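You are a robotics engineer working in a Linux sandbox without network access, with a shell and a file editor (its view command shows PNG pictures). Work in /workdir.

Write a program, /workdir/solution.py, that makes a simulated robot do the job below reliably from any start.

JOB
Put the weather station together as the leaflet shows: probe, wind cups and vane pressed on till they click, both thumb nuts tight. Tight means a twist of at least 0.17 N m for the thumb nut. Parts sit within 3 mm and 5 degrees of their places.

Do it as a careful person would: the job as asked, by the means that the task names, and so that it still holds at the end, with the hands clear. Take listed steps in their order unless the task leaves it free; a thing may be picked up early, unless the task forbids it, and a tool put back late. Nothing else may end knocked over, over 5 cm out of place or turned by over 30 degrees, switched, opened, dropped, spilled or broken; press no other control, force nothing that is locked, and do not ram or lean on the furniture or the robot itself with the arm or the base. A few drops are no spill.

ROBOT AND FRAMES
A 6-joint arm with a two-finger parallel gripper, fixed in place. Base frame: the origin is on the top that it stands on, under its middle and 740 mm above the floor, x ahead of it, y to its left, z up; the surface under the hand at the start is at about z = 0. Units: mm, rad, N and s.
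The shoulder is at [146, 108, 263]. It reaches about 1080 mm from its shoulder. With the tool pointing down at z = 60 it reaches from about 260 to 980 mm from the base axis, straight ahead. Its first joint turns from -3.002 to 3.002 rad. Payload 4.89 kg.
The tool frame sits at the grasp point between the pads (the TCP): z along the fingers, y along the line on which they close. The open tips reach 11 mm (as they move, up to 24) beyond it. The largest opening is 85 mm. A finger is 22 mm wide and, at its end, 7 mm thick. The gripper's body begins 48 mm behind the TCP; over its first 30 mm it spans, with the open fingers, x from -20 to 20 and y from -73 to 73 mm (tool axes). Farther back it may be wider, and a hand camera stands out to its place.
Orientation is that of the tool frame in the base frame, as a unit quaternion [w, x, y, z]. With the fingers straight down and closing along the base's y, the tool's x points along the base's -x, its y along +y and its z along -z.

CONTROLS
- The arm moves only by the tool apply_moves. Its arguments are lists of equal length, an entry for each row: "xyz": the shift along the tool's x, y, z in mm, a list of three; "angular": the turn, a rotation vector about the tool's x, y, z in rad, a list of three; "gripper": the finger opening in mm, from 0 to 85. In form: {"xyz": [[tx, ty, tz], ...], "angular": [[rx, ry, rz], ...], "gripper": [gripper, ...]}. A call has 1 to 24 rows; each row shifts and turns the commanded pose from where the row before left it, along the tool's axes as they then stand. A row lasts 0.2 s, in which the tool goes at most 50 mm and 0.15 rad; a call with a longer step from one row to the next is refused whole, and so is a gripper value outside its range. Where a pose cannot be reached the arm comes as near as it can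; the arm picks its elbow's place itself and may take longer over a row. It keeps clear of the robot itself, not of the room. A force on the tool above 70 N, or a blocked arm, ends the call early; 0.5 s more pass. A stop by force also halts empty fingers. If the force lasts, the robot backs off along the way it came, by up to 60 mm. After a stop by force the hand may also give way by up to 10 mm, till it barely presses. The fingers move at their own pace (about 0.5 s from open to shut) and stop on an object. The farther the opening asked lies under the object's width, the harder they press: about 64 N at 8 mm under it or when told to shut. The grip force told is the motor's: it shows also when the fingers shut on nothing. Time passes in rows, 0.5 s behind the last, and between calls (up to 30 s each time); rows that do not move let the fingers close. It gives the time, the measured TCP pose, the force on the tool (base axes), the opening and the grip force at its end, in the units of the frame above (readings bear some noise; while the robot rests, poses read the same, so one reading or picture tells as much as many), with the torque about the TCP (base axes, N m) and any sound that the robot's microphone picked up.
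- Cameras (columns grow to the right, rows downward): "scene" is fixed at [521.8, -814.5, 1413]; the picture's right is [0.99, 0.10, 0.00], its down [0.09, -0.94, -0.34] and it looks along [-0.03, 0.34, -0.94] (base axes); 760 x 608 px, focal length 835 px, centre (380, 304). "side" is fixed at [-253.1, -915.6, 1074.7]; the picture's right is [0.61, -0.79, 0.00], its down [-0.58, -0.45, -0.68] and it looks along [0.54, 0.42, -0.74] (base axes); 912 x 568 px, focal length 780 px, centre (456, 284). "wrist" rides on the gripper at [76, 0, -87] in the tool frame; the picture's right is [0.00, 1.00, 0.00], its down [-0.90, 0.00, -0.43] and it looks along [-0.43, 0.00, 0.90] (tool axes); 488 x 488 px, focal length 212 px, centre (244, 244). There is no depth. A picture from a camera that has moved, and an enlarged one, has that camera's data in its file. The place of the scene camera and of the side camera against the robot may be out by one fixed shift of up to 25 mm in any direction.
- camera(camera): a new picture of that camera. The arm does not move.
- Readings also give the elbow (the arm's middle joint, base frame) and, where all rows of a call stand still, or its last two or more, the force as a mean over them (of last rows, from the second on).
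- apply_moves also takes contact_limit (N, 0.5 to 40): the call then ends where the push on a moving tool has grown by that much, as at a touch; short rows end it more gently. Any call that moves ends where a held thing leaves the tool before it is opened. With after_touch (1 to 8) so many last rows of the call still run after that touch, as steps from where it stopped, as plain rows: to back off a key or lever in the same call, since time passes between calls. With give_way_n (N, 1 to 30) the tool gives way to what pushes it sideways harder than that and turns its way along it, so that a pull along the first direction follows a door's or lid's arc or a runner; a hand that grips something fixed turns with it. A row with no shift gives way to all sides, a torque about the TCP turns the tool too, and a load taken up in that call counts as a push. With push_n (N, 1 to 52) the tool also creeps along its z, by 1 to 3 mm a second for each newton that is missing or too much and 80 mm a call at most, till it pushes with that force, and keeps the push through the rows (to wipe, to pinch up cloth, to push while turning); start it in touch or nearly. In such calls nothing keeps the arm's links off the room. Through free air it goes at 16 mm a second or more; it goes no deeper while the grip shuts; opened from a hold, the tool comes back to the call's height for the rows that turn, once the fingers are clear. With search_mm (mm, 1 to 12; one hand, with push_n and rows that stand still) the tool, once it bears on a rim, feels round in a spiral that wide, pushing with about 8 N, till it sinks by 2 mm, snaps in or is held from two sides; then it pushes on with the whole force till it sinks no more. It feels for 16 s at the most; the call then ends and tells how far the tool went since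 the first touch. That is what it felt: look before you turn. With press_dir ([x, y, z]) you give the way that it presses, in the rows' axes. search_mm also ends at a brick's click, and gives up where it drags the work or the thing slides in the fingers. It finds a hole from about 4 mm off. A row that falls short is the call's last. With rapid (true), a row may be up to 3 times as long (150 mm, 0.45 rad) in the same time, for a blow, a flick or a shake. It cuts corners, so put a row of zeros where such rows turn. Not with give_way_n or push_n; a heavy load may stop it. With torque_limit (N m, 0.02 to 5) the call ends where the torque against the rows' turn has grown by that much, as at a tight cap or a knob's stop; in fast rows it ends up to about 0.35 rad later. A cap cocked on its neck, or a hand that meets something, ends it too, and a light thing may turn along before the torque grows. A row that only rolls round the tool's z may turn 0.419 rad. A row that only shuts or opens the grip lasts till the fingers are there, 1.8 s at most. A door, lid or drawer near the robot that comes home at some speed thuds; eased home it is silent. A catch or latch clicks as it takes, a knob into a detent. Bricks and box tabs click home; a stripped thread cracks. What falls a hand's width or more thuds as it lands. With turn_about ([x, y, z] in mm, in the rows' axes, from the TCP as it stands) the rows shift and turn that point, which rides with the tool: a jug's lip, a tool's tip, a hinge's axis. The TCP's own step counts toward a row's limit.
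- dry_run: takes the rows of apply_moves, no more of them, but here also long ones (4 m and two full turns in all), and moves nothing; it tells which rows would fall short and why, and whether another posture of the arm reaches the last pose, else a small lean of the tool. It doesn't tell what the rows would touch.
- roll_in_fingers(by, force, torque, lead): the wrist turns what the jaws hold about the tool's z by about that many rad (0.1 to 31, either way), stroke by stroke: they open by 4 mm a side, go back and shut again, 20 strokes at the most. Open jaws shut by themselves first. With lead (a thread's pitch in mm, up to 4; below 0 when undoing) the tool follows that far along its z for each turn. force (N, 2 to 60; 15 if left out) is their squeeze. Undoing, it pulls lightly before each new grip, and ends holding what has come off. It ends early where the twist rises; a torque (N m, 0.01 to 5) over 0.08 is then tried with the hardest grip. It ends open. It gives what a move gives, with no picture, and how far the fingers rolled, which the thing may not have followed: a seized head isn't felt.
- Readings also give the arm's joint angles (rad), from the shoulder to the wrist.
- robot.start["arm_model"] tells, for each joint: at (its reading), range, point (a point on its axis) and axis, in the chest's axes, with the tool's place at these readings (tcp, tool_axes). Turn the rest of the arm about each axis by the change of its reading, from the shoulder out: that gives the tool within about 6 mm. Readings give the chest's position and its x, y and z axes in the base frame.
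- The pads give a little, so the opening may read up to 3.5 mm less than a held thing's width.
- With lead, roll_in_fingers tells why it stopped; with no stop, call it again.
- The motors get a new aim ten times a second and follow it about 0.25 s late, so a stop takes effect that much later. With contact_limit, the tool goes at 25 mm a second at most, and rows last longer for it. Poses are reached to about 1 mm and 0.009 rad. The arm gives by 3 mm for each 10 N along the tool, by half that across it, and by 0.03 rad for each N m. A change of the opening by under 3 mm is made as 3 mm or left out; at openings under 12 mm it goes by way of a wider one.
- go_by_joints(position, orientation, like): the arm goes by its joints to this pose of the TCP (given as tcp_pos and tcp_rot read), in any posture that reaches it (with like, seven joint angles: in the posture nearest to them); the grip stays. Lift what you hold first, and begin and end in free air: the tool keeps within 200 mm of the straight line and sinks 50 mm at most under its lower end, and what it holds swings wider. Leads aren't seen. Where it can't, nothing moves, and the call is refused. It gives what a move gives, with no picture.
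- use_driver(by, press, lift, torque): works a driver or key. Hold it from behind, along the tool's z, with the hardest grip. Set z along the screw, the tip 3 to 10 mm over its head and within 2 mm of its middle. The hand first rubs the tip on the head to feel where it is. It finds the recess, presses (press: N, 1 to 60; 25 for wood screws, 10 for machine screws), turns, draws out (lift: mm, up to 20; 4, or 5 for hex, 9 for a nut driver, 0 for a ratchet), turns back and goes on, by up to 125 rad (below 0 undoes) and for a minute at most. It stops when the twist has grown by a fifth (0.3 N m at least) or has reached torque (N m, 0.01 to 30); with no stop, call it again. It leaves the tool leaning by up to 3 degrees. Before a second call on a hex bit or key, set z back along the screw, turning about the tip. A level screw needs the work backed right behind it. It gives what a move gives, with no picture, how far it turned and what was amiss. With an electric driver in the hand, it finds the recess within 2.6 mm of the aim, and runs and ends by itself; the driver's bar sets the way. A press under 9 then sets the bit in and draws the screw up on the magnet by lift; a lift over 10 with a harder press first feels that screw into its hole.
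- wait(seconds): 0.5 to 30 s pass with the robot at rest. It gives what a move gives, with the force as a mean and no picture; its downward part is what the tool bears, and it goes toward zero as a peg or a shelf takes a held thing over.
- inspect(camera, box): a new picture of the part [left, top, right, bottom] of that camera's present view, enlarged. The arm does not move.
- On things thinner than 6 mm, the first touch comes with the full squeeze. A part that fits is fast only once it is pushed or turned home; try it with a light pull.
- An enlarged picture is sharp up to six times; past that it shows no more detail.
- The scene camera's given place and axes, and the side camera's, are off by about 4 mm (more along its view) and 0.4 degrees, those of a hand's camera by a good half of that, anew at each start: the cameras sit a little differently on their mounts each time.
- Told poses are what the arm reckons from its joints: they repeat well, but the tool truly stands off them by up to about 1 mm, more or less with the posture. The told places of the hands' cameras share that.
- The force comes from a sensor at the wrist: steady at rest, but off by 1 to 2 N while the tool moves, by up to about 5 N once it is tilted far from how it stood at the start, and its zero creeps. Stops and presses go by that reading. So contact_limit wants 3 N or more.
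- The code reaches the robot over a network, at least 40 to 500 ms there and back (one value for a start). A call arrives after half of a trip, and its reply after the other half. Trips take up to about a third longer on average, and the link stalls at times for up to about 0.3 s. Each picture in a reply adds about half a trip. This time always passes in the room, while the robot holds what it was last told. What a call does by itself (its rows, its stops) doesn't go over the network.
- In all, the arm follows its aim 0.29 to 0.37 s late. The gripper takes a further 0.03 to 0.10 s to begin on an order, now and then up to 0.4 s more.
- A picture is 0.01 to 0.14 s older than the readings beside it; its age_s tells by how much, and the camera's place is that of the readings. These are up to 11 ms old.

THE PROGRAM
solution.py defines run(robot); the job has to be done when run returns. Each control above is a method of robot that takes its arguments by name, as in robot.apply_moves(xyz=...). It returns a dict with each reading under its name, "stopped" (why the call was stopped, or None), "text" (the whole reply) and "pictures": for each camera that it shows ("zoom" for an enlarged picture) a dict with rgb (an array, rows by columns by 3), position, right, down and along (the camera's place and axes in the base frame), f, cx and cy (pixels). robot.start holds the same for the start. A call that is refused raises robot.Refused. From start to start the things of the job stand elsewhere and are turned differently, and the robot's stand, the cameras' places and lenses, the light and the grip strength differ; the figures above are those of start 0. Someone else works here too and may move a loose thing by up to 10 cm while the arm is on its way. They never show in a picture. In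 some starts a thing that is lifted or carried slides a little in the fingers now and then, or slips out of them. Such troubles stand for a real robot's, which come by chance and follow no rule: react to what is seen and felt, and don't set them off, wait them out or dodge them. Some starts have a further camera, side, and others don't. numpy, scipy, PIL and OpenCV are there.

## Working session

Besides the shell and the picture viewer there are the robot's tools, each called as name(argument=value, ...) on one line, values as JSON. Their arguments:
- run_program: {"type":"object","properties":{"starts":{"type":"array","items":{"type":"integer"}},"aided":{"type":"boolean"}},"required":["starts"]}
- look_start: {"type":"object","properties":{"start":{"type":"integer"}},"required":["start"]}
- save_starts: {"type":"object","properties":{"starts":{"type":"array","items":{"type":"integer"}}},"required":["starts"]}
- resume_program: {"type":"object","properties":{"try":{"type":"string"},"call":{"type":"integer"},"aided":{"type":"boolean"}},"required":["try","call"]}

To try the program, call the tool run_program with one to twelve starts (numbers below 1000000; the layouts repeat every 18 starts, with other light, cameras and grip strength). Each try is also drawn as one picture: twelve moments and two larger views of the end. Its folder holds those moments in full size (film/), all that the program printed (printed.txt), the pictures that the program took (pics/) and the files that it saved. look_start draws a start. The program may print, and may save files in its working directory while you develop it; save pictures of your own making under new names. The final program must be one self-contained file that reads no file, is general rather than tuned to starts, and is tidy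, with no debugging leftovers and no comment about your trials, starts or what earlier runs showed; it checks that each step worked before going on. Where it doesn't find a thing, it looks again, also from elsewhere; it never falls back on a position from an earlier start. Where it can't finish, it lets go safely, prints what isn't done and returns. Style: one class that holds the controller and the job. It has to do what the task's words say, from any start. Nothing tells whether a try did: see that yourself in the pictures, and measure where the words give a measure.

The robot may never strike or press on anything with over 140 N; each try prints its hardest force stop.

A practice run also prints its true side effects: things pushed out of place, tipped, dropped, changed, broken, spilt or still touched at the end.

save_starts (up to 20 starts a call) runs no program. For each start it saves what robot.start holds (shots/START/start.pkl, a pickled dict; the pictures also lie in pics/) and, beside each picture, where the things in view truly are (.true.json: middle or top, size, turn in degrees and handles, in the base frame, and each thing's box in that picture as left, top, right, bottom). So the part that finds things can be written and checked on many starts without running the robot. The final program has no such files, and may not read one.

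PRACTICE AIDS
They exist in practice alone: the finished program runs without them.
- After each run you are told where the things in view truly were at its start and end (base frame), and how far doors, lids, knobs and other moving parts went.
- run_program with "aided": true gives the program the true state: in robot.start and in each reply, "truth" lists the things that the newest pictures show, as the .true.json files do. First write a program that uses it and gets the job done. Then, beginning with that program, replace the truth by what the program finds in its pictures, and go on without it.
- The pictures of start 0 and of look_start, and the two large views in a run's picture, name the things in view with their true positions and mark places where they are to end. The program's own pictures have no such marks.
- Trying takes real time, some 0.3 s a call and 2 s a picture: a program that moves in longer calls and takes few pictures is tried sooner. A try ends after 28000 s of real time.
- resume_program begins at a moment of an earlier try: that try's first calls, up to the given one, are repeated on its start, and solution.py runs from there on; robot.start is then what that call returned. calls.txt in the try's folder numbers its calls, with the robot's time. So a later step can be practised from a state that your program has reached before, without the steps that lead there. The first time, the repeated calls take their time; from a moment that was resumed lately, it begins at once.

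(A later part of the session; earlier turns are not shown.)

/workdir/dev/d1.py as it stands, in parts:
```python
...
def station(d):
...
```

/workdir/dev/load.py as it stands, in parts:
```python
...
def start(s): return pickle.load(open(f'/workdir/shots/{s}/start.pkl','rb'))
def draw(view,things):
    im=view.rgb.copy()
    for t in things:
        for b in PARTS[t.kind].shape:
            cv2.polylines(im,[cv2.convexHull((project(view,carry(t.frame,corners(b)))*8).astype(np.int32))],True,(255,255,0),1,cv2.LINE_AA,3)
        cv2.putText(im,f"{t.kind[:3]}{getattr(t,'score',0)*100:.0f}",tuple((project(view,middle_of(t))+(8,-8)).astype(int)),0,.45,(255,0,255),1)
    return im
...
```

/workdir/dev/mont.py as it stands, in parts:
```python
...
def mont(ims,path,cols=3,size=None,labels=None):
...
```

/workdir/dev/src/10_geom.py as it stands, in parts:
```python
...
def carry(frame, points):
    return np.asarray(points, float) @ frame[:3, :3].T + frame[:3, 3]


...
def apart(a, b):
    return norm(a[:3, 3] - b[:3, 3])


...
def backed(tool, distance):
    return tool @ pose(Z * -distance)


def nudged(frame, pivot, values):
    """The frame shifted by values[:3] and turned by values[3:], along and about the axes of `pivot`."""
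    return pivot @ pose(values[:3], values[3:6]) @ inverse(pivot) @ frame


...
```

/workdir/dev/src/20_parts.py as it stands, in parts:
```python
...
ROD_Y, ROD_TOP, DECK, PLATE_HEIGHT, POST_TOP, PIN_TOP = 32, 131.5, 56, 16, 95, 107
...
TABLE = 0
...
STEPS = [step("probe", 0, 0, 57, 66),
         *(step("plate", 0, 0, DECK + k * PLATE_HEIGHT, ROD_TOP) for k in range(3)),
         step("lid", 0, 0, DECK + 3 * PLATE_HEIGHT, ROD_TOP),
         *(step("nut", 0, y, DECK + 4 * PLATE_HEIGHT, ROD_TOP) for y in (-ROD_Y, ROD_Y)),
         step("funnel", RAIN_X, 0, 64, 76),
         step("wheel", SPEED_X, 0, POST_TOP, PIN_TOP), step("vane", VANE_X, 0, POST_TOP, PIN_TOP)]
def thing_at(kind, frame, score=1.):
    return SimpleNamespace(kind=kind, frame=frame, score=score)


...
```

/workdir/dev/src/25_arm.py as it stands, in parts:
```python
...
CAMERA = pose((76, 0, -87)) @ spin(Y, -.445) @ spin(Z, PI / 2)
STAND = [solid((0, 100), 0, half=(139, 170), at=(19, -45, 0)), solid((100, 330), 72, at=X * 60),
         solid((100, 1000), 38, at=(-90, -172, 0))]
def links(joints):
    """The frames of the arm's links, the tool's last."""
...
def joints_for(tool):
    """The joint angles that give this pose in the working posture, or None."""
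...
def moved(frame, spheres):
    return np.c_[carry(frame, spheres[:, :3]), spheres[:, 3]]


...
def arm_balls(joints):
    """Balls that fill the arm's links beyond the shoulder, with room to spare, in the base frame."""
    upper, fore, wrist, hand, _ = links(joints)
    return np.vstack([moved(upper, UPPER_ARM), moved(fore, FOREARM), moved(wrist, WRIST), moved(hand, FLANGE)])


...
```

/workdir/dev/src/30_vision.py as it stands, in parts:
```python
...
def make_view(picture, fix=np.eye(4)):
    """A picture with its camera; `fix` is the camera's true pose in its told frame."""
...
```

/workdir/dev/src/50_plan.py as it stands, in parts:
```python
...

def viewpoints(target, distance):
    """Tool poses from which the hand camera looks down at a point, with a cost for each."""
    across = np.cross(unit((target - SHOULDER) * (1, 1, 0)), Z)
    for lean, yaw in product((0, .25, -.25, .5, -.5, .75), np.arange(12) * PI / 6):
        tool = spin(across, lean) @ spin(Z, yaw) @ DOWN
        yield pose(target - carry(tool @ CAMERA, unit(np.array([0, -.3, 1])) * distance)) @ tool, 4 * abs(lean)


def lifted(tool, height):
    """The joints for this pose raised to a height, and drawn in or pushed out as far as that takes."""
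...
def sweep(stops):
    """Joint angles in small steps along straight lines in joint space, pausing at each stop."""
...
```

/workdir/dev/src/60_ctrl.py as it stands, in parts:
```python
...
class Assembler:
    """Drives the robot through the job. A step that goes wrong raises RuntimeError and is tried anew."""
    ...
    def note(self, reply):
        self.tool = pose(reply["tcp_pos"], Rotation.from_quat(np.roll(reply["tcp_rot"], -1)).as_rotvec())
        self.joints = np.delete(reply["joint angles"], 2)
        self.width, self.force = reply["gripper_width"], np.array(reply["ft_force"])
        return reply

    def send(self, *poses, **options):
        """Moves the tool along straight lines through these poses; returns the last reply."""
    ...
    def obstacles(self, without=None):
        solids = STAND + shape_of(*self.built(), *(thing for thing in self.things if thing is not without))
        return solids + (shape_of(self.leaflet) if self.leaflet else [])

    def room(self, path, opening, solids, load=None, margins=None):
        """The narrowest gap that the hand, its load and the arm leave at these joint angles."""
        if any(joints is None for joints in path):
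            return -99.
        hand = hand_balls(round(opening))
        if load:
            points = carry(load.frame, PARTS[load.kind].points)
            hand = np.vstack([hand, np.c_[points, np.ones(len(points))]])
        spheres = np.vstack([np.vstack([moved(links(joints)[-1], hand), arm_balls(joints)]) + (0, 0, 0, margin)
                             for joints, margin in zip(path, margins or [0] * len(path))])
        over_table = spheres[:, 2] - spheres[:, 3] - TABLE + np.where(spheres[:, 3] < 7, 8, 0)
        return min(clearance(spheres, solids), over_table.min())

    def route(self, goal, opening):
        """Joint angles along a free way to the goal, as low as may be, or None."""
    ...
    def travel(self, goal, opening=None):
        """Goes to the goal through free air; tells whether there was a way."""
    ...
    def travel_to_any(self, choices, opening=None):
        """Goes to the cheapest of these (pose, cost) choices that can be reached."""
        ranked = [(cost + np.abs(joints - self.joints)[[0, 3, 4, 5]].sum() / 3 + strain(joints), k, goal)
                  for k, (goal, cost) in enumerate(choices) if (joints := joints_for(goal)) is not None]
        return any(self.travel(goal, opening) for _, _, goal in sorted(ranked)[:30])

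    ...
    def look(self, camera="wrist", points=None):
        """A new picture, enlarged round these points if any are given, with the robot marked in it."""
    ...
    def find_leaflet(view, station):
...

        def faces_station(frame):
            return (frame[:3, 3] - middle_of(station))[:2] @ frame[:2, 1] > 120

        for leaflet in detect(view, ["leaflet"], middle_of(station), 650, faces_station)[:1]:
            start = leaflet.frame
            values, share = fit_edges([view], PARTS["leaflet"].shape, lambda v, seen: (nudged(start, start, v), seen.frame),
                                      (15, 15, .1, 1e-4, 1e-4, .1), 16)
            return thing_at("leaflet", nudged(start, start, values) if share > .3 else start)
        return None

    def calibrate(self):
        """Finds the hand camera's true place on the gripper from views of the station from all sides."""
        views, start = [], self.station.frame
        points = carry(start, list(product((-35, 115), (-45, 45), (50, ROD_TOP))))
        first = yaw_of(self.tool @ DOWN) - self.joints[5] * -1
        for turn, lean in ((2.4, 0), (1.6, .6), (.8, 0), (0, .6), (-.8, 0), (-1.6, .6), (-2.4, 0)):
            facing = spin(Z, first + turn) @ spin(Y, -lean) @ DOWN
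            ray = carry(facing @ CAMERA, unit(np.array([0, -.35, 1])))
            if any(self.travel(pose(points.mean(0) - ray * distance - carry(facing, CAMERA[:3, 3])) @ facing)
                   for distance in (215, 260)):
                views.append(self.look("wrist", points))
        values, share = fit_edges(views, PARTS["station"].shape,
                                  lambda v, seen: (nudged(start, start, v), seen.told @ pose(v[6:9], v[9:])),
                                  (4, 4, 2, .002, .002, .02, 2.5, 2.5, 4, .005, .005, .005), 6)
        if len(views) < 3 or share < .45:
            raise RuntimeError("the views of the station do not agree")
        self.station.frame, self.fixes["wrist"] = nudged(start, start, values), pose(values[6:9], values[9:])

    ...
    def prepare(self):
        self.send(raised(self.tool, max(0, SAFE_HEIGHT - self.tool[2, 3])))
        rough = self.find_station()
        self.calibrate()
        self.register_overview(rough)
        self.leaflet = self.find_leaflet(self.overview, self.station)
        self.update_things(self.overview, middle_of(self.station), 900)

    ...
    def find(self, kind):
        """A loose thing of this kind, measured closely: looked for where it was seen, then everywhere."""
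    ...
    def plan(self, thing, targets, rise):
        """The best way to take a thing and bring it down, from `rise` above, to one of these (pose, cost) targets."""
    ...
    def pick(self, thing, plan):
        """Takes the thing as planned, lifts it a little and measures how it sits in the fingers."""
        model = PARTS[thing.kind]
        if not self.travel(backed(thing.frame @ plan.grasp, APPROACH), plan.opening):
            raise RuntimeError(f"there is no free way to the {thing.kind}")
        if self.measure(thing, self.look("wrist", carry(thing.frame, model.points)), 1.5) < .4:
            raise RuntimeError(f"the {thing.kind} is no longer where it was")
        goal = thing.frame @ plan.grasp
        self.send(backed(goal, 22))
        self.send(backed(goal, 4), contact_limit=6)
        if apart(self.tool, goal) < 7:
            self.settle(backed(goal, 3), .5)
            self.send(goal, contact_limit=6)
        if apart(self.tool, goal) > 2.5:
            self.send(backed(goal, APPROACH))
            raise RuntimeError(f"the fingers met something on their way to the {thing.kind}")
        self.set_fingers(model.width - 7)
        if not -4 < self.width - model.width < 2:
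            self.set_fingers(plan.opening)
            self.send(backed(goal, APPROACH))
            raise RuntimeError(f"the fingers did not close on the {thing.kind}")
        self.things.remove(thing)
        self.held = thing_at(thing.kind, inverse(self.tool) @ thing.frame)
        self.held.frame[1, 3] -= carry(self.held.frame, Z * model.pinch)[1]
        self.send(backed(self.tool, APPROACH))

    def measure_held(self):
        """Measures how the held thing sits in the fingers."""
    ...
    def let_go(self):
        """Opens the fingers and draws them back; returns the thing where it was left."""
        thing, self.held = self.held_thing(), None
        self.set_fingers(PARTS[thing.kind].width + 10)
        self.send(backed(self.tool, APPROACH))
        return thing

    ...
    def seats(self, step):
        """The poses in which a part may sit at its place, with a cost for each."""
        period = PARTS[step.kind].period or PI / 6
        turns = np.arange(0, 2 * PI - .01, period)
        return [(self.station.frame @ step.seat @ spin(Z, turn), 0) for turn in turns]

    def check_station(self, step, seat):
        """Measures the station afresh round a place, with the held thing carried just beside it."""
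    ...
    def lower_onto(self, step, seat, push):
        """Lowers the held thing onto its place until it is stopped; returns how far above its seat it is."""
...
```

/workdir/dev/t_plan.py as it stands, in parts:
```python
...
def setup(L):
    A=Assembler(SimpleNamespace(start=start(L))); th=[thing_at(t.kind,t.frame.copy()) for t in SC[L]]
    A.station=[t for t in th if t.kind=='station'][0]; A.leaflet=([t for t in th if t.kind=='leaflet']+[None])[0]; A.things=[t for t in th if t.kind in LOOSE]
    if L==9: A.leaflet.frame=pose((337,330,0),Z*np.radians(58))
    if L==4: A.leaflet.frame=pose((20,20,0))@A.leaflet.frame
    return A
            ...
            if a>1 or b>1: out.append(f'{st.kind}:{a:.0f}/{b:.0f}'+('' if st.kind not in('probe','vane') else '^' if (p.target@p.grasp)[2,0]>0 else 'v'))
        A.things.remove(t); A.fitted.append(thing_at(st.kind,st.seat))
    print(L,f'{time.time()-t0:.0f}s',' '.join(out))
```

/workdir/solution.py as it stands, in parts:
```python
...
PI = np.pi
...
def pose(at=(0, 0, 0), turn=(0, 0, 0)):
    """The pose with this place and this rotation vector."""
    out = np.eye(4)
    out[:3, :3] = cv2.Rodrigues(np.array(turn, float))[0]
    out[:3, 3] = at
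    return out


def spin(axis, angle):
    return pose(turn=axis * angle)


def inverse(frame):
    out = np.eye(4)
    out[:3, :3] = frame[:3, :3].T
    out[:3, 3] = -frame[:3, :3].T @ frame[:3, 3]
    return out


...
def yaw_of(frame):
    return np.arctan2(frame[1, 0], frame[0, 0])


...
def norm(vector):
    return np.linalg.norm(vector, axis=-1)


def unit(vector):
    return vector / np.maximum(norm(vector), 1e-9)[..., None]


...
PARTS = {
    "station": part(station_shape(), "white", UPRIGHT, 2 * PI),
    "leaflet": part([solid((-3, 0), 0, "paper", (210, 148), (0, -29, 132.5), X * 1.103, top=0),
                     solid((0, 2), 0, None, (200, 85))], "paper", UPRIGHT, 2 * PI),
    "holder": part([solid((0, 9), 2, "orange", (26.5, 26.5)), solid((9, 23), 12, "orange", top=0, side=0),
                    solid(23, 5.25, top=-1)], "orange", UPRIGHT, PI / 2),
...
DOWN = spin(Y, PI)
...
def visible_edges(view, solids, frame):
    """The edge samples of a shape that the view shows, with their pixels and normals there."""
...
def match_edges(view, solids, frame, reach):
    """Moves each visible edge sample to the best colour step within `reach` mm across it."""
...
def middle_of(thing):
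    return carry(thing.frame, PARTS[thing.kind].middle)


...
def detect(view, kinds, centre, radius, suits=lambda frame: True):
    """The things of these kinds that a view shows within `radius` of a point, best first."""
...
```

```bash
cd /workdir && sed -i 's/        self.things.remove(thing)/        self.things = [other for other in self.things if other is not thing]/' dev/src/60_ctrl.py && sed -i 's/A.things.remove(t);/A.things=[o for o in A.things if o is not t];/' dev/t_plan.py && python3 - <<'E'
exec(open('/workdir/dev/load.py').read())
SC=pickle.load(open('/workdir/dev/scenes.pkl','rb'))
ims=[]
for s,c in ((14,'scene'),(32,'scene'),(50,'scene'),(14,'side'),(9,'wrist'),(45,'scene')):
    P=start(s)['pictures']
    if c in P: ims.append(draw(make_view(P[c]),[t for t in SC[s%18] if t.kind=='leaflet']))
mont(ims,'/workdir/dev/view/a.png',3,600)
E
python3 dev/t_plan.py "range(9)" > /tmp/a.txt & python3 dev/t_plan.py "range(9,18)" > /tmp/b.txt; wait; cat /tmp/a.txt /tmp/b.txt
```

```text
0 13s probe:53/37v vane:50/51v
1 14s probe:39/51^ vane:51/51v
2 13s probe:53/37v plate:32/32 lid:6/6 vane:32/75^
3 17s probe:32/58^ plate:12/12 lid:12/12 vane:40/58v
4 13s probe:53/37v plate:12/12 wheel:6/6 vane:50/51v
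5 14s probe:NONE(20) vane:NONE(20)
6 11s probe:54/37v plate:NONE(0) lid:18/18 nut:18/18 vane:54/44v
7 9s probe:48/44v plate:6/6 nut:6/6 vane:NONE(8)
8 12s probe:53/37v vane:44/58^
9 12s probe:absent plate:32/32 wheel:6/6 vane:54/44v
10 14s probe:NONE(10) vane:NONE(0)
11 14s probe:53/37v plate:NONE(5) wheel:6/6 vane:57/44v
12 13s probe:53/37v plate:32/32 vane:54/44v
13 13s probe:54/37v plate:12/12 vane:NONE(10)
14 13s probe:39/51v vane:NONE(18)
15 11s probe:53/37v lid:NONE(0) vane:54/44v
16 10s probe:32/58v plate:6/6 plate:12/12 nut:12/12 wheel:6/6 vane:40/58^
17 9s probe:41/51v plate:18/18 lid:12/12 wheel:12/12 vane:NONE(20)
```

View /workdir/dev/view/a.png

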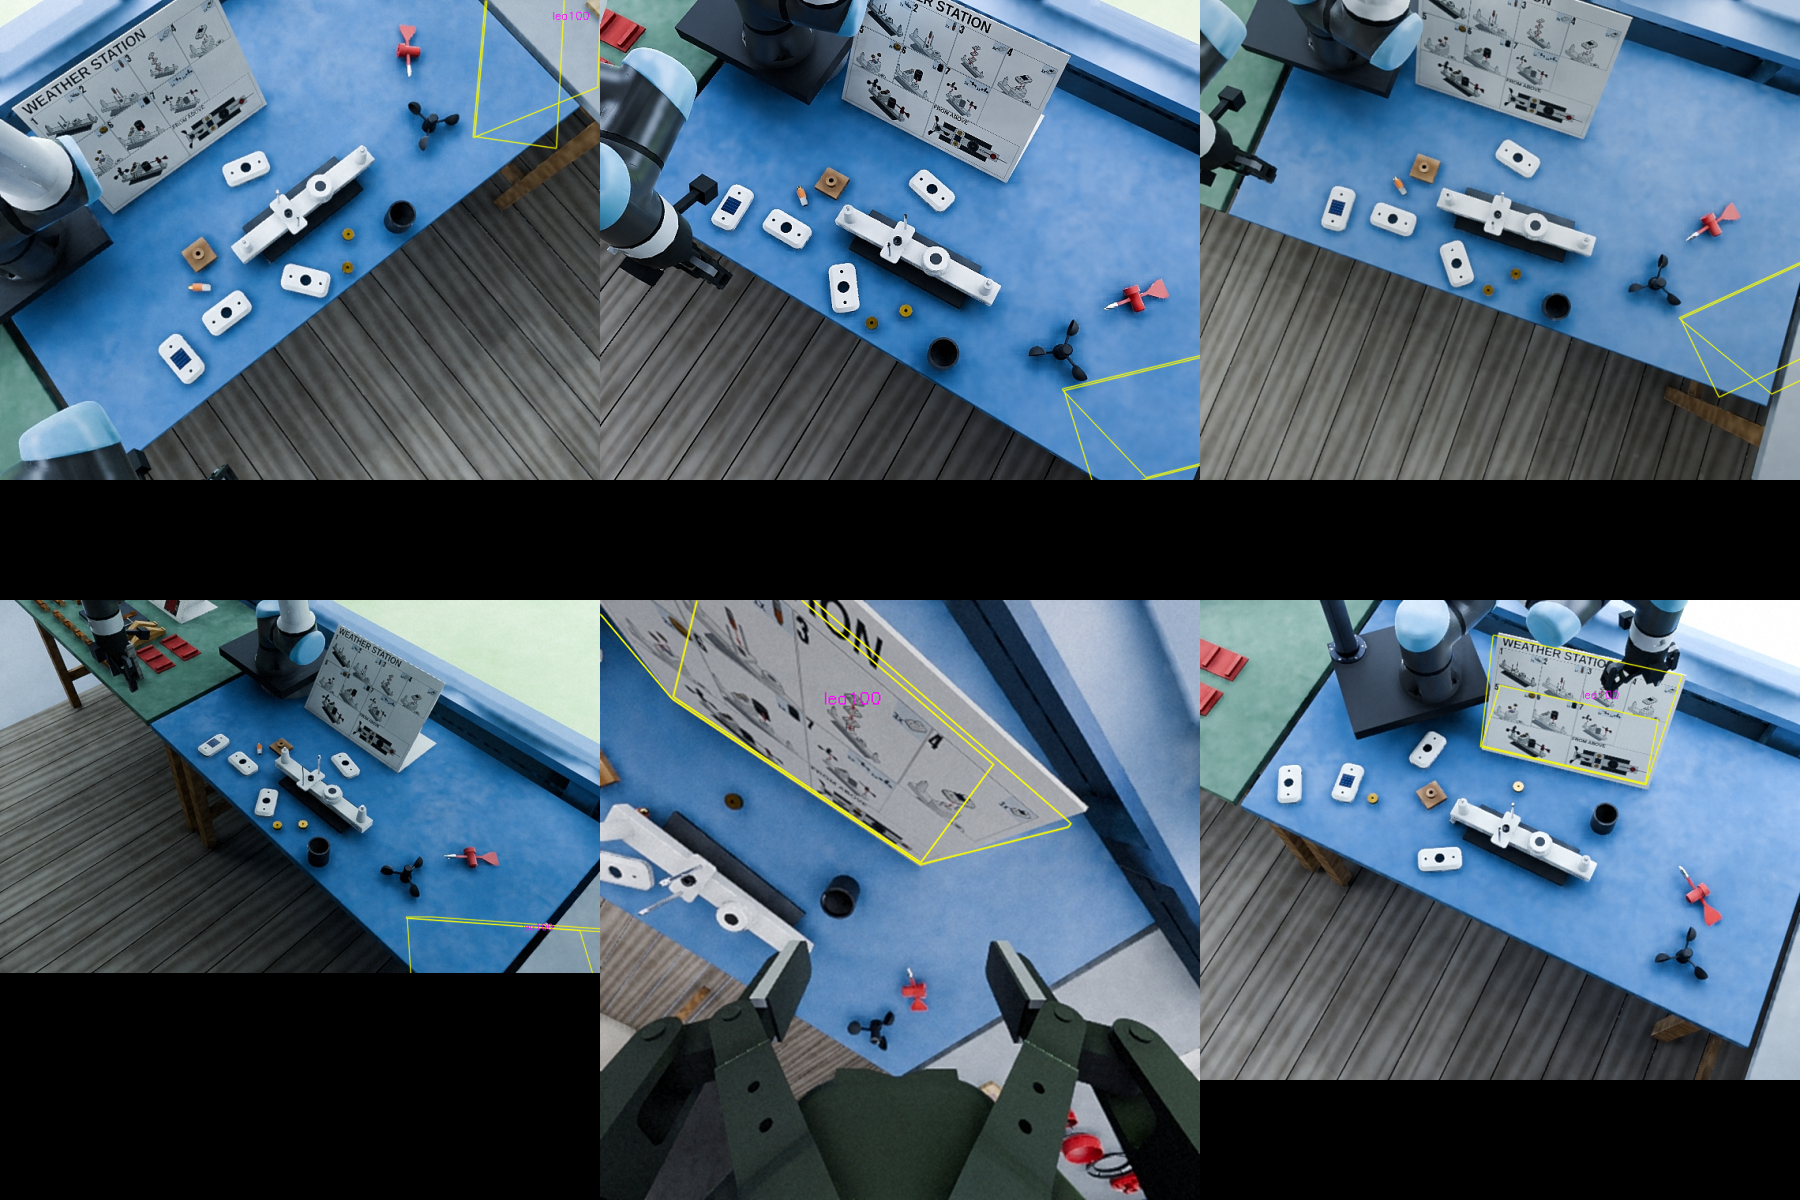

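```bash
cd /workdir && python3 - <<'E'
p='/workdir/dev/src/60_ctrl.py'; s=open(p).read()
a=s.index("        def faces_station(frame):"); b=s.index("    def calibrate")
s=s[:a]+'''        def faces_station(frame):
            away = (frame[:3, 3] - middle_of(station))[:2]
            return norm(away) > 140 and unit(away) @ frame[:2, 1] > .7

        best = None
        for leaflet in detect(view, ["leaflet"], middle_of(station), 540, faces_station):
            start = leaflet.frame
            values, share = fit_edges([view], PARTS["leaflet"].shape, lambda v, seen: (nudged(start, start, v), seen.frame),
                                      (15, 15, 2, .01, 1e-4, .1), 16)
            if not best or leaflet.score + share > best.score:
                best = thing_at("leaflet", nudged(start, start, values) if share > .3 else start, leaflet.score + share)
        return best

'''+s[b:]
s=s.replace("first = yaw_of(self.tool @ DOWN) - self.joints[5] * -1","first = yaw_of(self.tool @ DOWN) + self.joints[5]")
open(p,'w').write(s)
E
cat > dev/hooks.py <<'E'


# ================= dev hooks
import pickle, time, os
_fit=fit_edges; _N=[0]; _LOG=[]
def fit_edges(views,solids,locate,spread,slack):
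    v,share=_fit(views,solids,locate,spread,slack)
    import inspect as _i
    who=_i.stack()[1].function
    for view in views[:4]:
        frame,cam=locate(v,view); w=SimpleNamespace(**{**vars(view),'frame':cam})
        im=view.rgb.copy(); s=visible_edges(w,solids,frame); m=match_edges(w,solids,frame,.5)
        for p,q,wt,sc in zip(s.pixels,m.pixels,m.weight,m.scale):
            ok=wt>.1 and norm(p-q)/sc<max(.3,1/sc)
            cv2.circle(im,tuple((p*8).astype(int)),10,(0,255,0) if ok else (255,0,255),-1,cv2.LINE_AA,3)
        cv2.putText(im,f'{_N[0]} {who} {share:.2f}',(4,16),0,.55,(255,255,0),2)
        cv2.imwrite(f'fit{_N[0]:03d}.jpg',im[...,::-1]); _N[0]+=1
    log(f'  fit{_N[0]-1} {who} {share:.2f}',np.round(v[:3],2),np.round(v[3:6],3),np.round(v[6:],3) if len(v)>6 else '')
    return v,share
def log(*a):
    with open('log.txt','a') as f: print(*a,file=f)
class Spy:
    def __init__(s,r): s._r=r; s.start=r.start; s.Refused=r.Refused; s.n=0; s.last=r.start
    def __getattr__(s,name):
        f=getattr(s._r,name)
        def g(**k):
            r=f(**k); s.n+=1; s.last=r
            if name not in('camera','inspect'):
                o={a:b for a,b in k.items() if a not in('xyz','angular','gripper')}
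                if o or r.get('stopped') or 'sound' in r['text'].lower():
                    log(f"  #{s.n} t{r.get('t')} {name} {o} z{r.get('tcp_pos')} F{r.get('ft_force')} T{r.get('torque')} w{r.get('gripper_width')} stop={r.get('stopped')}",{a:b for a,b in r.items() if a not in KNOWN})
            return r
        return g
KNOWN={'t','tcp_pos','tcp_rot','ft_force','torque','gripper_width','gripper_force','joint angles','elbow',"joints allow a turn about the tool's z of",'stopped','text','pictures','truth','chest position','chest axes'}
def truths(A,kind):
    T=A.robot.last.get('truth') or []
    if isinstance(T,dict): T=T['things']
    return [(t['centre'],t['yaw'],t['tilt']) for t in T if t['name'].split()[-1]==kind]
def keep(A,name):
    d={k:v for k,v in vars(A).items() if k!='robot'}
    pickle.dump(d,open(f'state_{name}.pkl','wb')); log('STATE',name,'call',A.robot.n)
E
cat > dev/e4.py <<'E'


def run(robot):
    A=Assembler(Spy(robot)); t0=time.time()
    try:
        A.prepare(); log('station',A.station.frame[:3,3].round(2),np.degrees(yaw_of(A.station.frame)).round(2),[(t.kind,middle_of(t)[:2].round().tolist(),round(float(t.score),2)) for t in A.things+[A.leaflet]],time.time()-t0)
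        keep(A,'prep')
        for k,st in enumerate(STEPS[:2]):
            thing=A.find(st.kind); plan=A.plan(thing,A.seats(st),st.entry-st.seat[2,3])
            log(st.kind,middle_of(thing).round(1),truths(A,st.kind))
            A.pick(thing,plan); log('width',A.width)
            A.measure_held(); seat=inverse(A.station.frame)@plan.target
            A.check_station(st,seat); keep(A,f'hover{k}')
            h=A.lower_onto(st,seat,8); log('height',h,A.force); A.look(); keep(A,f'down{k}')
            log(A.robot.wait(seconds=.5)['text'])
            A.let_go(); A.fitted.append(thing_at(st.kind,seat)); A.look(); log(truths(A,st.kind)); keep(A,f'done{k}')
            if st.kind=='probe':
                top=A.station.frame@pose(Z*(103+3))
                A.travel(backed(top@spin(Z,PI/2)@DOWN,24+50),0); A.send(backed(top@spin(Z,PI/2)@DOWN,24+8))
                A.send(backed(top@spin(Z,PI/2)@DOWN,10),contact_limit=4)
                for n in range(12):
                    r=A.send(backed(A.tool,-1.5),A.tool@pose(Z*1.5)) if 0 else A.note(A.robot.apply_moves(xyz=[[0,0,1.5],[0,0,0]],angular=[[0,0,0]]*2,gripper=[0,0]))
                    log('press',A.tool[2,3].round(2),A.force,{a:b for a,b in r.items() if a not in KNOWN})
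                    if A.force[2]>45: break
                A.send(backed(A.tool,70)); A.look(); log(truths(A,'probe'))
    except Exception as e:
        import traceback; log(traceback.format_exc())
    log('real',time.time()-t0)
E
cat > dev/mk.sh <<'E'
#!/bin/sh
cd /workdir; cat dev/src/*.py $* > solution.py; python3 -m py_compile solution.py
E
chmod +x dev/mk.sh; dev/mk.sh dev/hooks.py dev/e4.py
cat > dev/fm.py <<'E'
import sys,glob,cv2; sys.path.insert(0,'/workdir/dev'); from mont import mont
d=glob.glob(f'/workdir/runs/{int(sys.argv[1]):03d}_*')[0]
fs=[f'{d}/fit{k:03d}.jpg' for k in eval(sys.argv[2])] if sys.argv[2][0] in '[r' else sorted(glob.glob(f'{d}/{sys.argv[2]}'))[eval('slice('+(sys.argv[5] if len(sys.argv)>5 else 'None')+')')]
ims=[cv2.imread(f) for f in fs]
mont([i[...,::-1] for i in ims if i is not None],'/workdir/dev/view/a.png',int(sys.argv[3]) if len(sys.argv)>3 else 4,int(sys.argv[4]) if len(sys.argv)>4 else 440,labels=None if 'fit' in fs[0] else [f.split('/')[-1] for f in fs])
E
```

```text
(no output)
```

run_program(starts=[0], aided=true)

```text
start 0: the program ran to its end; ended at 15 s after 6 calls; force stops 0; side effects: none; picture: runs/010_start0/film.png
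truly, at the start (base frame, mm): weather station base middle [503.0, -250.0, 66.0], turned 0.0 degrees; louver plate middle [368.0, -141.0, 8.0], turned 107.0 degrees; louver plate middle [238.0, -333.0, 8.0], turned 13.0 degrees; louver plate middle [126.0, -351.0, 8.0], turned 126.0 degrees; solar lid middle [338.0, -370.0, 9.0], turned 165.0 degrees; rain funnel middle [812.0, -251.0, 30.0], turned 124.0 degrees; temperature probe middle [96.0, -292.0, 8.0], turned -34.0 degrees; thumb nut middle [481.0, -134.0, 7.0], turned -12.0 degrees; thumb nut middle [575.0, -434.0, 7.0], turned -162.0 degrees; wind cup wheel middle [756.0, -392.0, 25.0], turned 178.0 degrees; wind vane middle [908.0, -117.0, 14.0], turned 15.0 degrees; weather station leaflet middle [553.0, 37.0, 133.0], turned -7.0 degrees; probe holder middle [250.0, -210.0, 12.0], turned 0.0 degrees
truly, at the end (base frame, mm): weather station base middle [503.0, -250.0, 66.0], turned 0.0 degrees; louver plate middle [368.0, -141.0, 8.0], turned 107.0 degrees; louver plate middle [238.0, -333.0, 8.0], turned 13.0 degrees; louver plate middle [126.0, -351.0, 8.0], turned 126.0 degrees; solar lid middle [338.0, -370.0, 9.0], turned 165.0 degrees; rain funnel middle [812.0, -251.0, 30.0], turned 124.0 degrees; temperature probe middle [96.0, -292.0, 8.0], turned -34.0 degrees; thumb nut middle [481.0, -134.0, 7.0], turned -12.0 degrees; thumb nut middle [575.0, -434.0, 7.0], turned -162.0 degrees; wind cup wheel middle [756.0, -392.0, 25.0], turned 178.0 degrees; wind vane middle [908.0, -117.0, 14.0], turned 15.0 degrees; weather station leaflet middle [553.0, 37.0, 133.0], turned -7.0 degrees; probe holder middle [250.0, -210.0, 12.0], turned 0.0 degrees
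```

```bash
cd /workdir && cat runs/010_start0/log.txt
```

```text
  fit0 find_leaflet 0.80 [ -0.35 -14.51   4.12] [-0.112  0.    -0.066] 
  fit1 measure 0.79 [-0.7   0.26 -1.55] [ 0.002 -0.001 -0.   ] 
Traceback (most recent call last):
  File "solution.py", line 1183, in run
    A.prepare(); log('station',A.station.frame[:3,3].round(2),np.degrees(yaw_of(A.station.frame)).round(2),[(t.kind,middle_of(t)[:2].round().tolist(),round(float(t.score),2)) for t in A.things+[A.leaflet]],time.time()-t0)
    ~~~~~~~~~^^
  File "solution.py", line 996, in prepare
    self.calibrate()
    ~~~~~~~~~~~~~~^^
  File "solution.py", line 977, in calibrate
    values, share = fit_edges(views, PARTS["station"].shape,
                    ~~~~~~~~~^^^^^^^^^^^^^^^^^^^^^^^^^^^^^^^
  File "solution.py", line 1143, in fit_edges
    v,share=_fit(views,solids,locate,spread,slack)
            ~~~~^^^^^^^^^^^^^^^^^^^^^^^^^^^^^^^^^^
  File "solution.py", line 491, in fit_edges
    weight = np.concatenate([seen.weight for seen in matches])
ValueError: need at least one array to concatenate

real 20.623843669891357
```

```bash
cd /workdir && python3 - <<'E'
p='/workdir/dev/src/60_ctrl.py'; s=open(p).read()
s=s.replace('''            ray = carry(facing @ CAMERA, unit(np.array([0, -.35, 1])))
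            if any(self.travel(pose(points.mean(0) - ray * distance - carry(facing, CAMERA[:3, 3])) @ facing)
                   for distance in (215, 260)):
''','''            if any(self.travel(facing_point(facing, points.mean(0), distance)) for distance in (215, 260)):
''')
s=s.replace('''        values, share = fit_edges(views, PARTS["station"].shape,
                                  lambda''','''        if len(views) < 3:
            raise RuntimeError("the hand cannot get round the station")
        values, share = fit_edges(views, PARTS["station"].shape,
                                  lambda''').replace("if len(views) < 3 or share < .45:","if share < .45:")
s=s.replace("(15, 15, 2, .01, 1e-4, .1)","(15, 15, 1, 1e-3, 1e-3, .1)")
open(p,'w').write(s)
p='/workdir/dev/src/50_plan.py'; s=open(p).read()
s=s.replace('''def viewpoints(''','''def facing_point(facing, target, distance):
    """The tool pose, turned as `facing`, whose camera sees the target from this distance, clear of the fingers."""
    return pose(target - carry(facing @ CAMERA, unit(np.array([0, -.32, 1])) * distance)) @ facing


def viewpoints(''').replace('''        tool = spin(across, lean) @ spin(Z, yaw) @ DOWN
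        yield pose(target - carry(tool @ CAMERA, unit(np.array([0, -.3, 1])) * distance)) @ tool, 4 * abs(lean)
''','''        yield facing_point(spin(across, lean) @ spin(Z, yaw) @ DOWN, target, distance), 4 * abs(lean)
''')
open(p,'w').write(s)
E
dev/mk.sh dev/hooks.py dev/e4.py
```

```text
(no output)
```

run_program(starts=[0], aided=true)

```text
start 0: the program ran to its end; ended at 15 s after 6 calls; force stops 0; side effects: none; picture: runs/011_start0/film.png
truly, at the start (base frame, mm): weather station base middle [503.0, -250.0, 66.0], turned 0.0 degrees; louver plate middle [368.0, -141.0, 8.0], turned 107.0 degrees; louver plate middle [238.0, -333.0, 8.0], turned 13.0 degrees; louver plate middle [126.0, -351.0, 8.0], turned 126.0 degrees; solar lid middle [338.0, -370.0, 9.0], turned 165.0 degrees; rain funnel middle [812.0, -251.0, 30.0], turned 124.0 degrees; temperature probe middle [96.0, -292.0, 8.0], turned -34.0 degrees; thumb nut middle [481.0, -134.0, 7.0], turned -12.0 degrees; thumb nut middle [575.0, -434.0, 7.0], turned -162.0 degrees; wind cup wheel middle [756.0, -392.0, 25.0], turned 178.0 degrees; wind vane middle [908.0, -117.0, 14.0], turned 15.0 degrees; weather station leaflet middle [553.0, 37.0, 133.0], turned -7.0 degrees; probe holder middle [250.0, -210.0, 12.0], turned 0.0 degrees
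truly, at the end (base frame, mm): weather station base middle [503.0, -250.0, 66.0], turned 0.0 degrees; louver plate middle [368.0, -141.0, 8.0], turned 107.0 degrees; louver plate middle [238.0, -333.0, 8.0], turned 13.0 degrees; louver plate middle [126.0, -351.0, 8.0], turned 126.0 degrees; solar lid middle [338.0, -370.0, 9.0], turned 165.0 degrees; rain funnel middle [812.0, -251.0, 30.0], turned 124.0 degrees; temperature probe middle [96.0, -292.0, 8.0], turned -34.0 degrees; thumb nut middle [481.0, -134.0, 7.0], turned -12.0 degrees; thumb nut middle [575.0, -434.0, 7.0], turned -162.0 degrees; wind cup wheel middle [756.0, -392.0, 25.0], turned 178.0 degrees; wind vane middle [908.0, -117.0, 14.0], turned 15.0 degrees; weather station leaflet middle [553.0, 37.0, 133.0], turned -7.0 degrees; probe holder middle [250.0, -210.0, 12.0], turned 0.0 degrees
```

```bash
cd /workdir && cat $(ls -d runs/* | tail -1)/log.txt
```

```text
  fit0 find_leaflet 0.54 [ 1.19  6.25 -3.45] [ 0.001  0.001 -0.013] 
  fit1 measure 0.84 [ 1.6   0.85 -2.04] [ 0.003 -0.002  0.   ] 
Traceback (most recent call last):
  File "solution.py", line 1187, in run
    A.prepare(); log('station',A.station.frame[:3,3].round(2),np.degrees(yaw_of(A.station.frame)).round(2),[(t.kind,middle_of(t)[:2].round().tolist(),round(float(t.score),2)) for t in A.things+[A.leaflet]],time.time()-t0)
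    ~~~~~~~~~^^
  File "solution.py", line 1000, in prepare
    self.calibrate()
    ~~~~~~~~~~~~~~^^
  File "solution.py", line 980, in calibrate
    raise RuntimeError("the hand cannot get round the station")
RuntimeError: the hand cannot get round the station

real 21.07332134246826
```

```bash
cd /workdir && cat > /tmp/t.py <<'E'
__name__='x'
exec(open('/workdir/dev/t_plan.py').read())
A=setup(0); points = carry(A.station.frame, list(product((-35, 115), (-45, 45), (50, ROD_TOP))))
first = yaw_of(A.tool @ DOWN) + A.joints[5]; print(first,A.joints)
for turn, lean in ((2.4, 0), (1.6, .6), (.8, 0), (0, .6), (-.8, 0), (-1.6, .6), (-2.4, 0)):
    facing = spin(Z, first + turn) @ spin(Y, -lean) @ DOWN
    g=facing_point(facing, points.mean(0), 215); q=joints_for(g)
    print(g[:3,3].round(),q if q is None else q.round(2),A.room([q],85,A.obstacles()),A.route(g,85) is not None)
print(A.room([A.joints],85,A.obstacles()), A.room([A.joints],85,[]))
E
python3 /tmp/t.py; cat runs/011_start0/calls.txt | cut -c1-200
```

```text
-0.6749999986666683 [-0.675 -0.063  2.063  2.002  1.571 -0.677]
[ 493. -204.  217.] [-0.72  0.09  2.09  2.19  1.57 -2.45] 10.988186006003268 True
[ 481. -276.  221.] [-1.11  0.19  2.    1.9   1.04 -2.12] 11.214017300525825 False
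[ 547. -244.  217.] [-0.71  0.24  1.92  2.16  1.57 -0.84] 11.331039107259585 False
[ 475. -230.  221.] [-0.84  0.02  2.52  3.13  1.48 -0.14] 10.852159471200999 True
[ 505. -297.  217.] [-0.84  0.22  1.94  2.16  1.57  0.63] 11.275502747991624 False
[ 521. -225.  221.] [-0.46  0.31  1.88  2.03  2.15  1.87] 11.54774021120329 True
[ 454. -253.  217.] [-0.86  0.07  2.12  2.19  1.57  2.21] 10.923358646452137 False
10.909171768497082 40.0
1 1.4 s apply_moves
2 1.8 s camera
3 8.7 s apply_moves
4 9.1 s camera
5 14.3 s apply_moves
6 14.8 s camera
```

```bash
cd /workdir && python3 - <<'E'
p='/workdir/dev/src/60_ctrl.py'; s=open(p).read()
s=s.replace('''np.vstack([np.vstack([moved(links(joints)[-1], hand), arm_balls(joints)]) + (0, 0, 0, margin)
''','''np.vstack([np.vstack([moved(links(joints)[-1], hand) + (0, 0, 0, margin), arm_balls(joints)])
''').replace("        over_table = spheres[:, 2] - spheres[:, 3] - TABLE + np.where(spheres[:, 3] < 7, 8, 0)\n","        over_table = spheres[:, 2] - spheres[:, 3] - TABLE + np.where(spheres[:, 3] < 7, 8, 0)\n")
open(p,'w').write(s)
E
python3 /tmp/t.py | awk '{print $NF}' | tr '\n' ' '; dev/mk.sh dev/hooks.py dev/e4.py
```

```text
-0.677] True True True True True True True 40.0 
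```

run_program(starts=[0], aided=true)

```text
start 0: the program ran to its end; ended at 62 s after 23 calls; force stops 0; side effects: none; picture: runs/012_start0/film.png
truly, at the start (base frame, mm): weather station base middle [503.0, -250.0, 66.0], turned 0.0 degrees; louver plate middle [368.0, -141.0, 8.0], turned 107.0 degrees; louver plate middle [238.0, -333.0, 8.0], turned 13.0 degrees; louver plate middle [126.0, -351.0, 8.0], turned 126.0 degrees; solar lid middle [338.0, -370.0, 9.0], turned 165.0 degrees; rain funnel middle [812.0, -251.0, 30.0], turned 124.0 degrees; temperature probe middle [96.0, -292.0, 8.0], turned -34.0 degrees; thumb nut middle [481.0, -134.0, 7.0], turned -12.0 degrees; thumb nut middle [575.0, -434.0, 7.0], turned -162.0 degrees; wind cup wheel middle [756.0, -392.0, 25.0], turned 178.0 degrees; wind vane middle [908.0, -117.0, 14.0], turned 15.0 degrees; weather station leaflet middle [553.0, 37.0, 133.0], turned -7.0 degrees; probe holder middle [250.0, -210.0, 12.0], turned 0.0 degrees
truly, at the end (base frame, mm): weather station base middle [503.0, -250.0, 66.0], turned 0.0 degrees; louver plate middle [368.0, -141.0, 8.0], turned 107.0 degrees; louver plate middle [238.0, -333.0, 8.0], turned 13.0 degrees; louver plate middle [126.0, -351.0, 8.0], turned 126.0 degrees; solar lid middle [338.0, -370.0, 9.0], turned 165.0 degrees; rain funnel middle [812.0, -251.0, 30.0], turned 124.0 degrees; temperature probe middle [96.0, -292.0, 8.0], turned -34.0 degrees; thumb nut middle [481.0, -134.0, 7.0], turned -12.0 degrees; thumb nut middle [575.0, -434.0, 7.0], turned -162.0 degrees; wind cup wheel middle [756.0, -392.0, 25.0], turned 178.0 degrees; wind vane middle [908.0, -117.0, 14.0], turned 15.0 degrees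; probe holder middle [250.0, -210.0, 12.0], turned 0.0 degrees
```

```bash
cd /workdir && cat $(ls -d runs/* | tail -1)/log.txt | cut -c1-700
```

```text
  fit0 find_leaflet 0.55 [ 1.04  6.43 -3.6 ] [ 0.001  0.001 -0.012] 
  fit1 measure 0.77 [-2.1  -2.26 -2.18] [-0.     0.002 -0.005] 
  fit5 calibrate 0.77 [-1.7   1.13  3.16] [ 0.    -0.004  0.   ] [-2.650e-01 -2.920e-01 -4.271e+00  1.000e-03 -2.000e-03  4.000e-03]
  fit6 register_overview 0.74 [-1.18  0.62 -3.36] [] 
  fit7 find_leaflet 0.55 [-0.56  4.39 -3.16] [ 0.001  0.002 -0.016] 
station [ 460.96 -249.1     1.08] -0.3 [('funnel', [812.0, -254.0], 0.83), ('nut', [575.0, -434.0], 0.8), ('holder', [250.0, -209.0], 0.78), ('vane', [909.0, -119.0], 0.75), ('lid', [337.0, -369.0], 0.72), ('probe', [93.0, -288.0], 0.69), ('plate', [240.0, -332.0], 0.66), ('nut', [482.0, -133.0], 0.66), ('wheel', [771.0, -394.0], 0.66), ('plate', [125.0, -349.0], 0.64), ('plate', [369.0, -138.0], 0.64), ('leaflet', [557.0, 47.0], 1.31)] 52.58158230781555
STATE prep call 20
  fit8 measure 0.92 [ 1.11 -1.13  0.07] [0.    0.    0.038] 
probe [  96.9 -292.3    7.6] [([96.0, -292.0, 8.0], -34.0, 90)]
Traceback (most recent call last):
  File "solution.py", line 1192, in run
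    A.pick(thing,plan); log('width',A.width)
    ~~~~~~^^^^^^^^^^^^
  File "solution.py", line 1067, in pick
    raise RuntimeError(f"there is no free way to the {thing.kind}")
RuntimeError: there is no free way to the probe

real 64.96226024627686
```

```bash
cd /workdir && python3 dev/fm.py 12 "range(1,9)" 4 440; cat > /tmp/t.py <<'E'
__name__='x'
exec(open('/workdir/dev/t_plan.py').read())
A=setup(0); vars(A).update(pickle.load(open('/workdir/runs/012_start0/state_prep.pkl','rb')))
t=[t for t in A.things if t.kind=='probe'][0]; st=STEPS[0]
p=A.plan(t,A.seats(st),9); g=backed(t.frame@p.grasp,45); q=joints_for(g); print(g.round(2),q,p.opening)
print(A.room([q],85,A.obstacles()),A.room([q],p.opening,A.obstacles()),A.room([q],85,STAND),A.room([q],85,[]))
E
python3 /tmp/t.py
```

```text
[[  -0.47    0.62   -0.62  129.29]
 [   0.38    0.78    0.5  -317.04]
 [   0.8    -0.     -0.6    51.55]
 [   0.      0.      0.      1.  ]] [-1.38136516  0.57029089  2.11878092  1.89953596  2.11673845 -0.47553154] 33
12.679444986704567 12.679444986704567 12.679444986704567 40.0
```

View /workdir/dev/view/a.png

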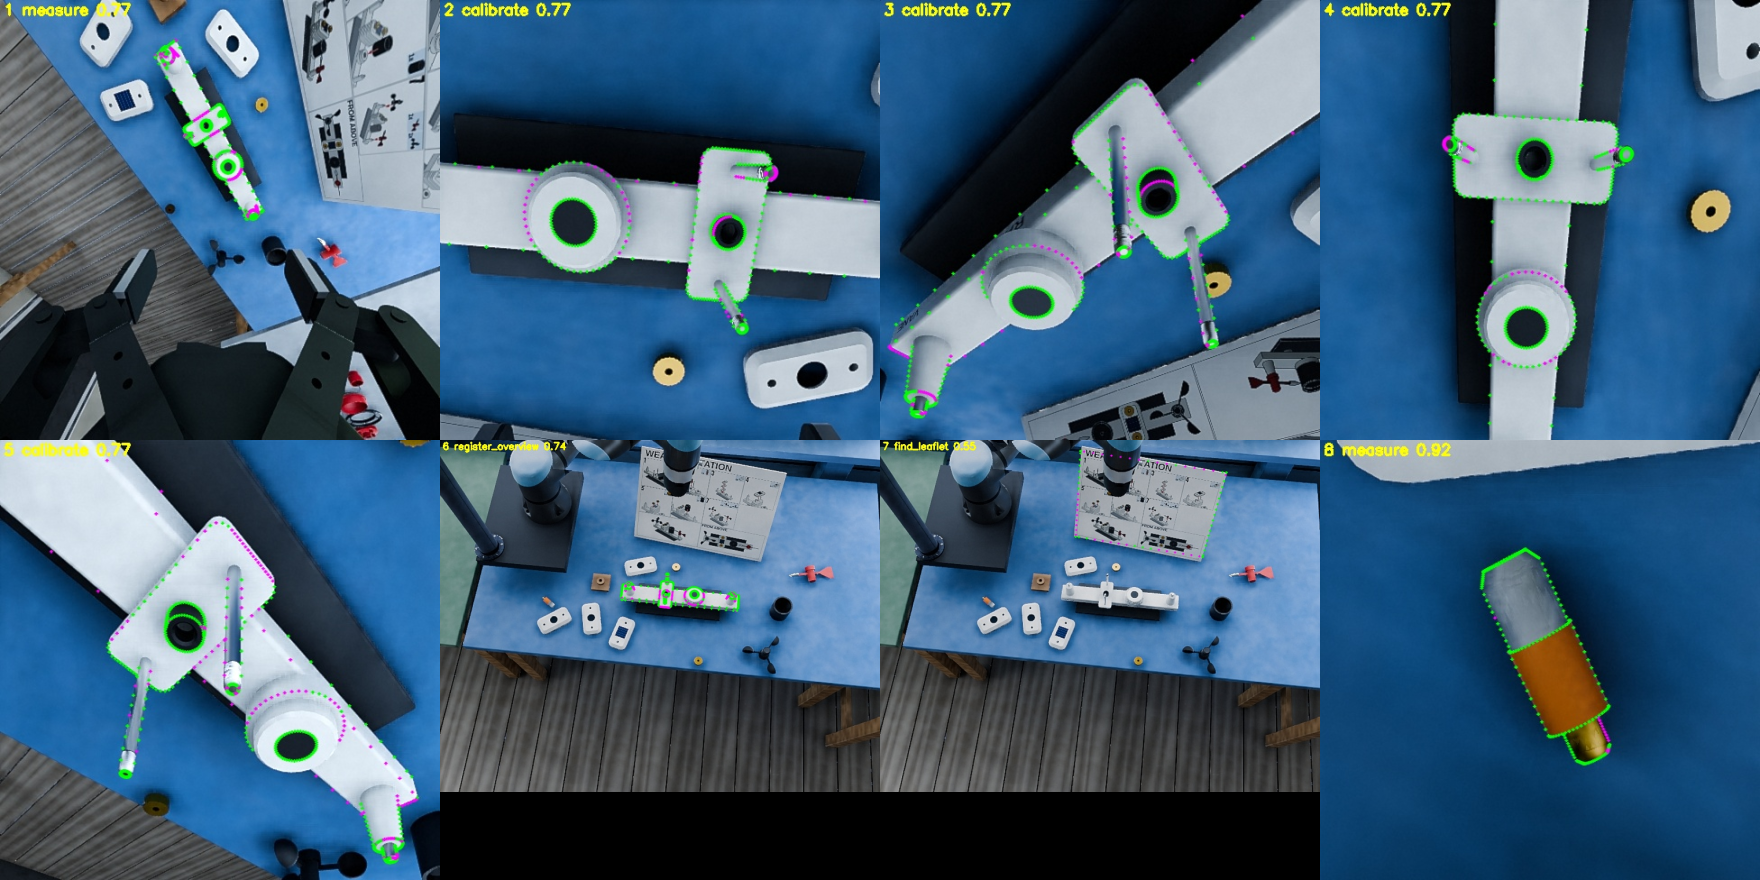

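```bash
cd /workdir && cat >> /tmp/t.py <<'E'
A.travel=lambda goal,opening=None: (setattr(A,'tool',goal),setattr(A,'joints',joints_for(goal)),True)[-1]
A.travel_to_any(viewpoints(middle_of(t)*(1,1,0),270),85); print(A.joints.round(2))
for height in (0, 130, 180, 230, 290, 350, 430):
    stops = [A.joints, lifted(A.tool, height), lifted(g, height), q]; path=sweep(stops); tools=[links(j)[-1] for j in path]
    m=[min(18, .2 * min(apart(tool, tools[0]), apart(tool, g))) for tool in tools]
    print(height,[round(A.room([j],85,A.obstacles(),None,[k])) for j,k in zip(path,m)])
print(A.route(g,33) is not None)
E
python3 /tmp/t.py | tail -9
```

```text
[-1.96 -0.25  2.52  2.27  1.57  0.14]
0 [-23, -11, 11, 11, 11, 11, 12, 12, 13, 13, 13]
130 [-23, -4, 11, 11, 11, 11, 12, 12, 12, 12, 13, 13, 13]
180 [-23, -8, 11, 11, 11, 11, 11, 11, 11, 12, 12, 12, 12, 13, 13, 13]
230 [-23, -24, -23, -23, -4, 11, 11, 11, 11, 11, 11, 11, 12, 12, 12, 12, 13, 13, 13]
290 [-23, -25, -25, -25, -23, -23, -4, 11, 11, 11, 11, 11, 11, 11, 11, 11, 12, 12, 12, 12, 13, 13, 13]
350 [-23, -25, -26, -26, -26, -25, -23, -23, -5, 11, 11, 11, 11, 11, 11, 11, 11, 11, 11, 12, 12, 12, 12, 12, 13, 13, 13]
430 [-23, -26, -27, -27, -27, -27, -27, -26, -23, -23, -4, 12, 11, 11, 11, 11, 11, 11, 11, 11, 11, 11, 11, 12, 12, 12, 12, 12, 13, 13, 13]
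True
```

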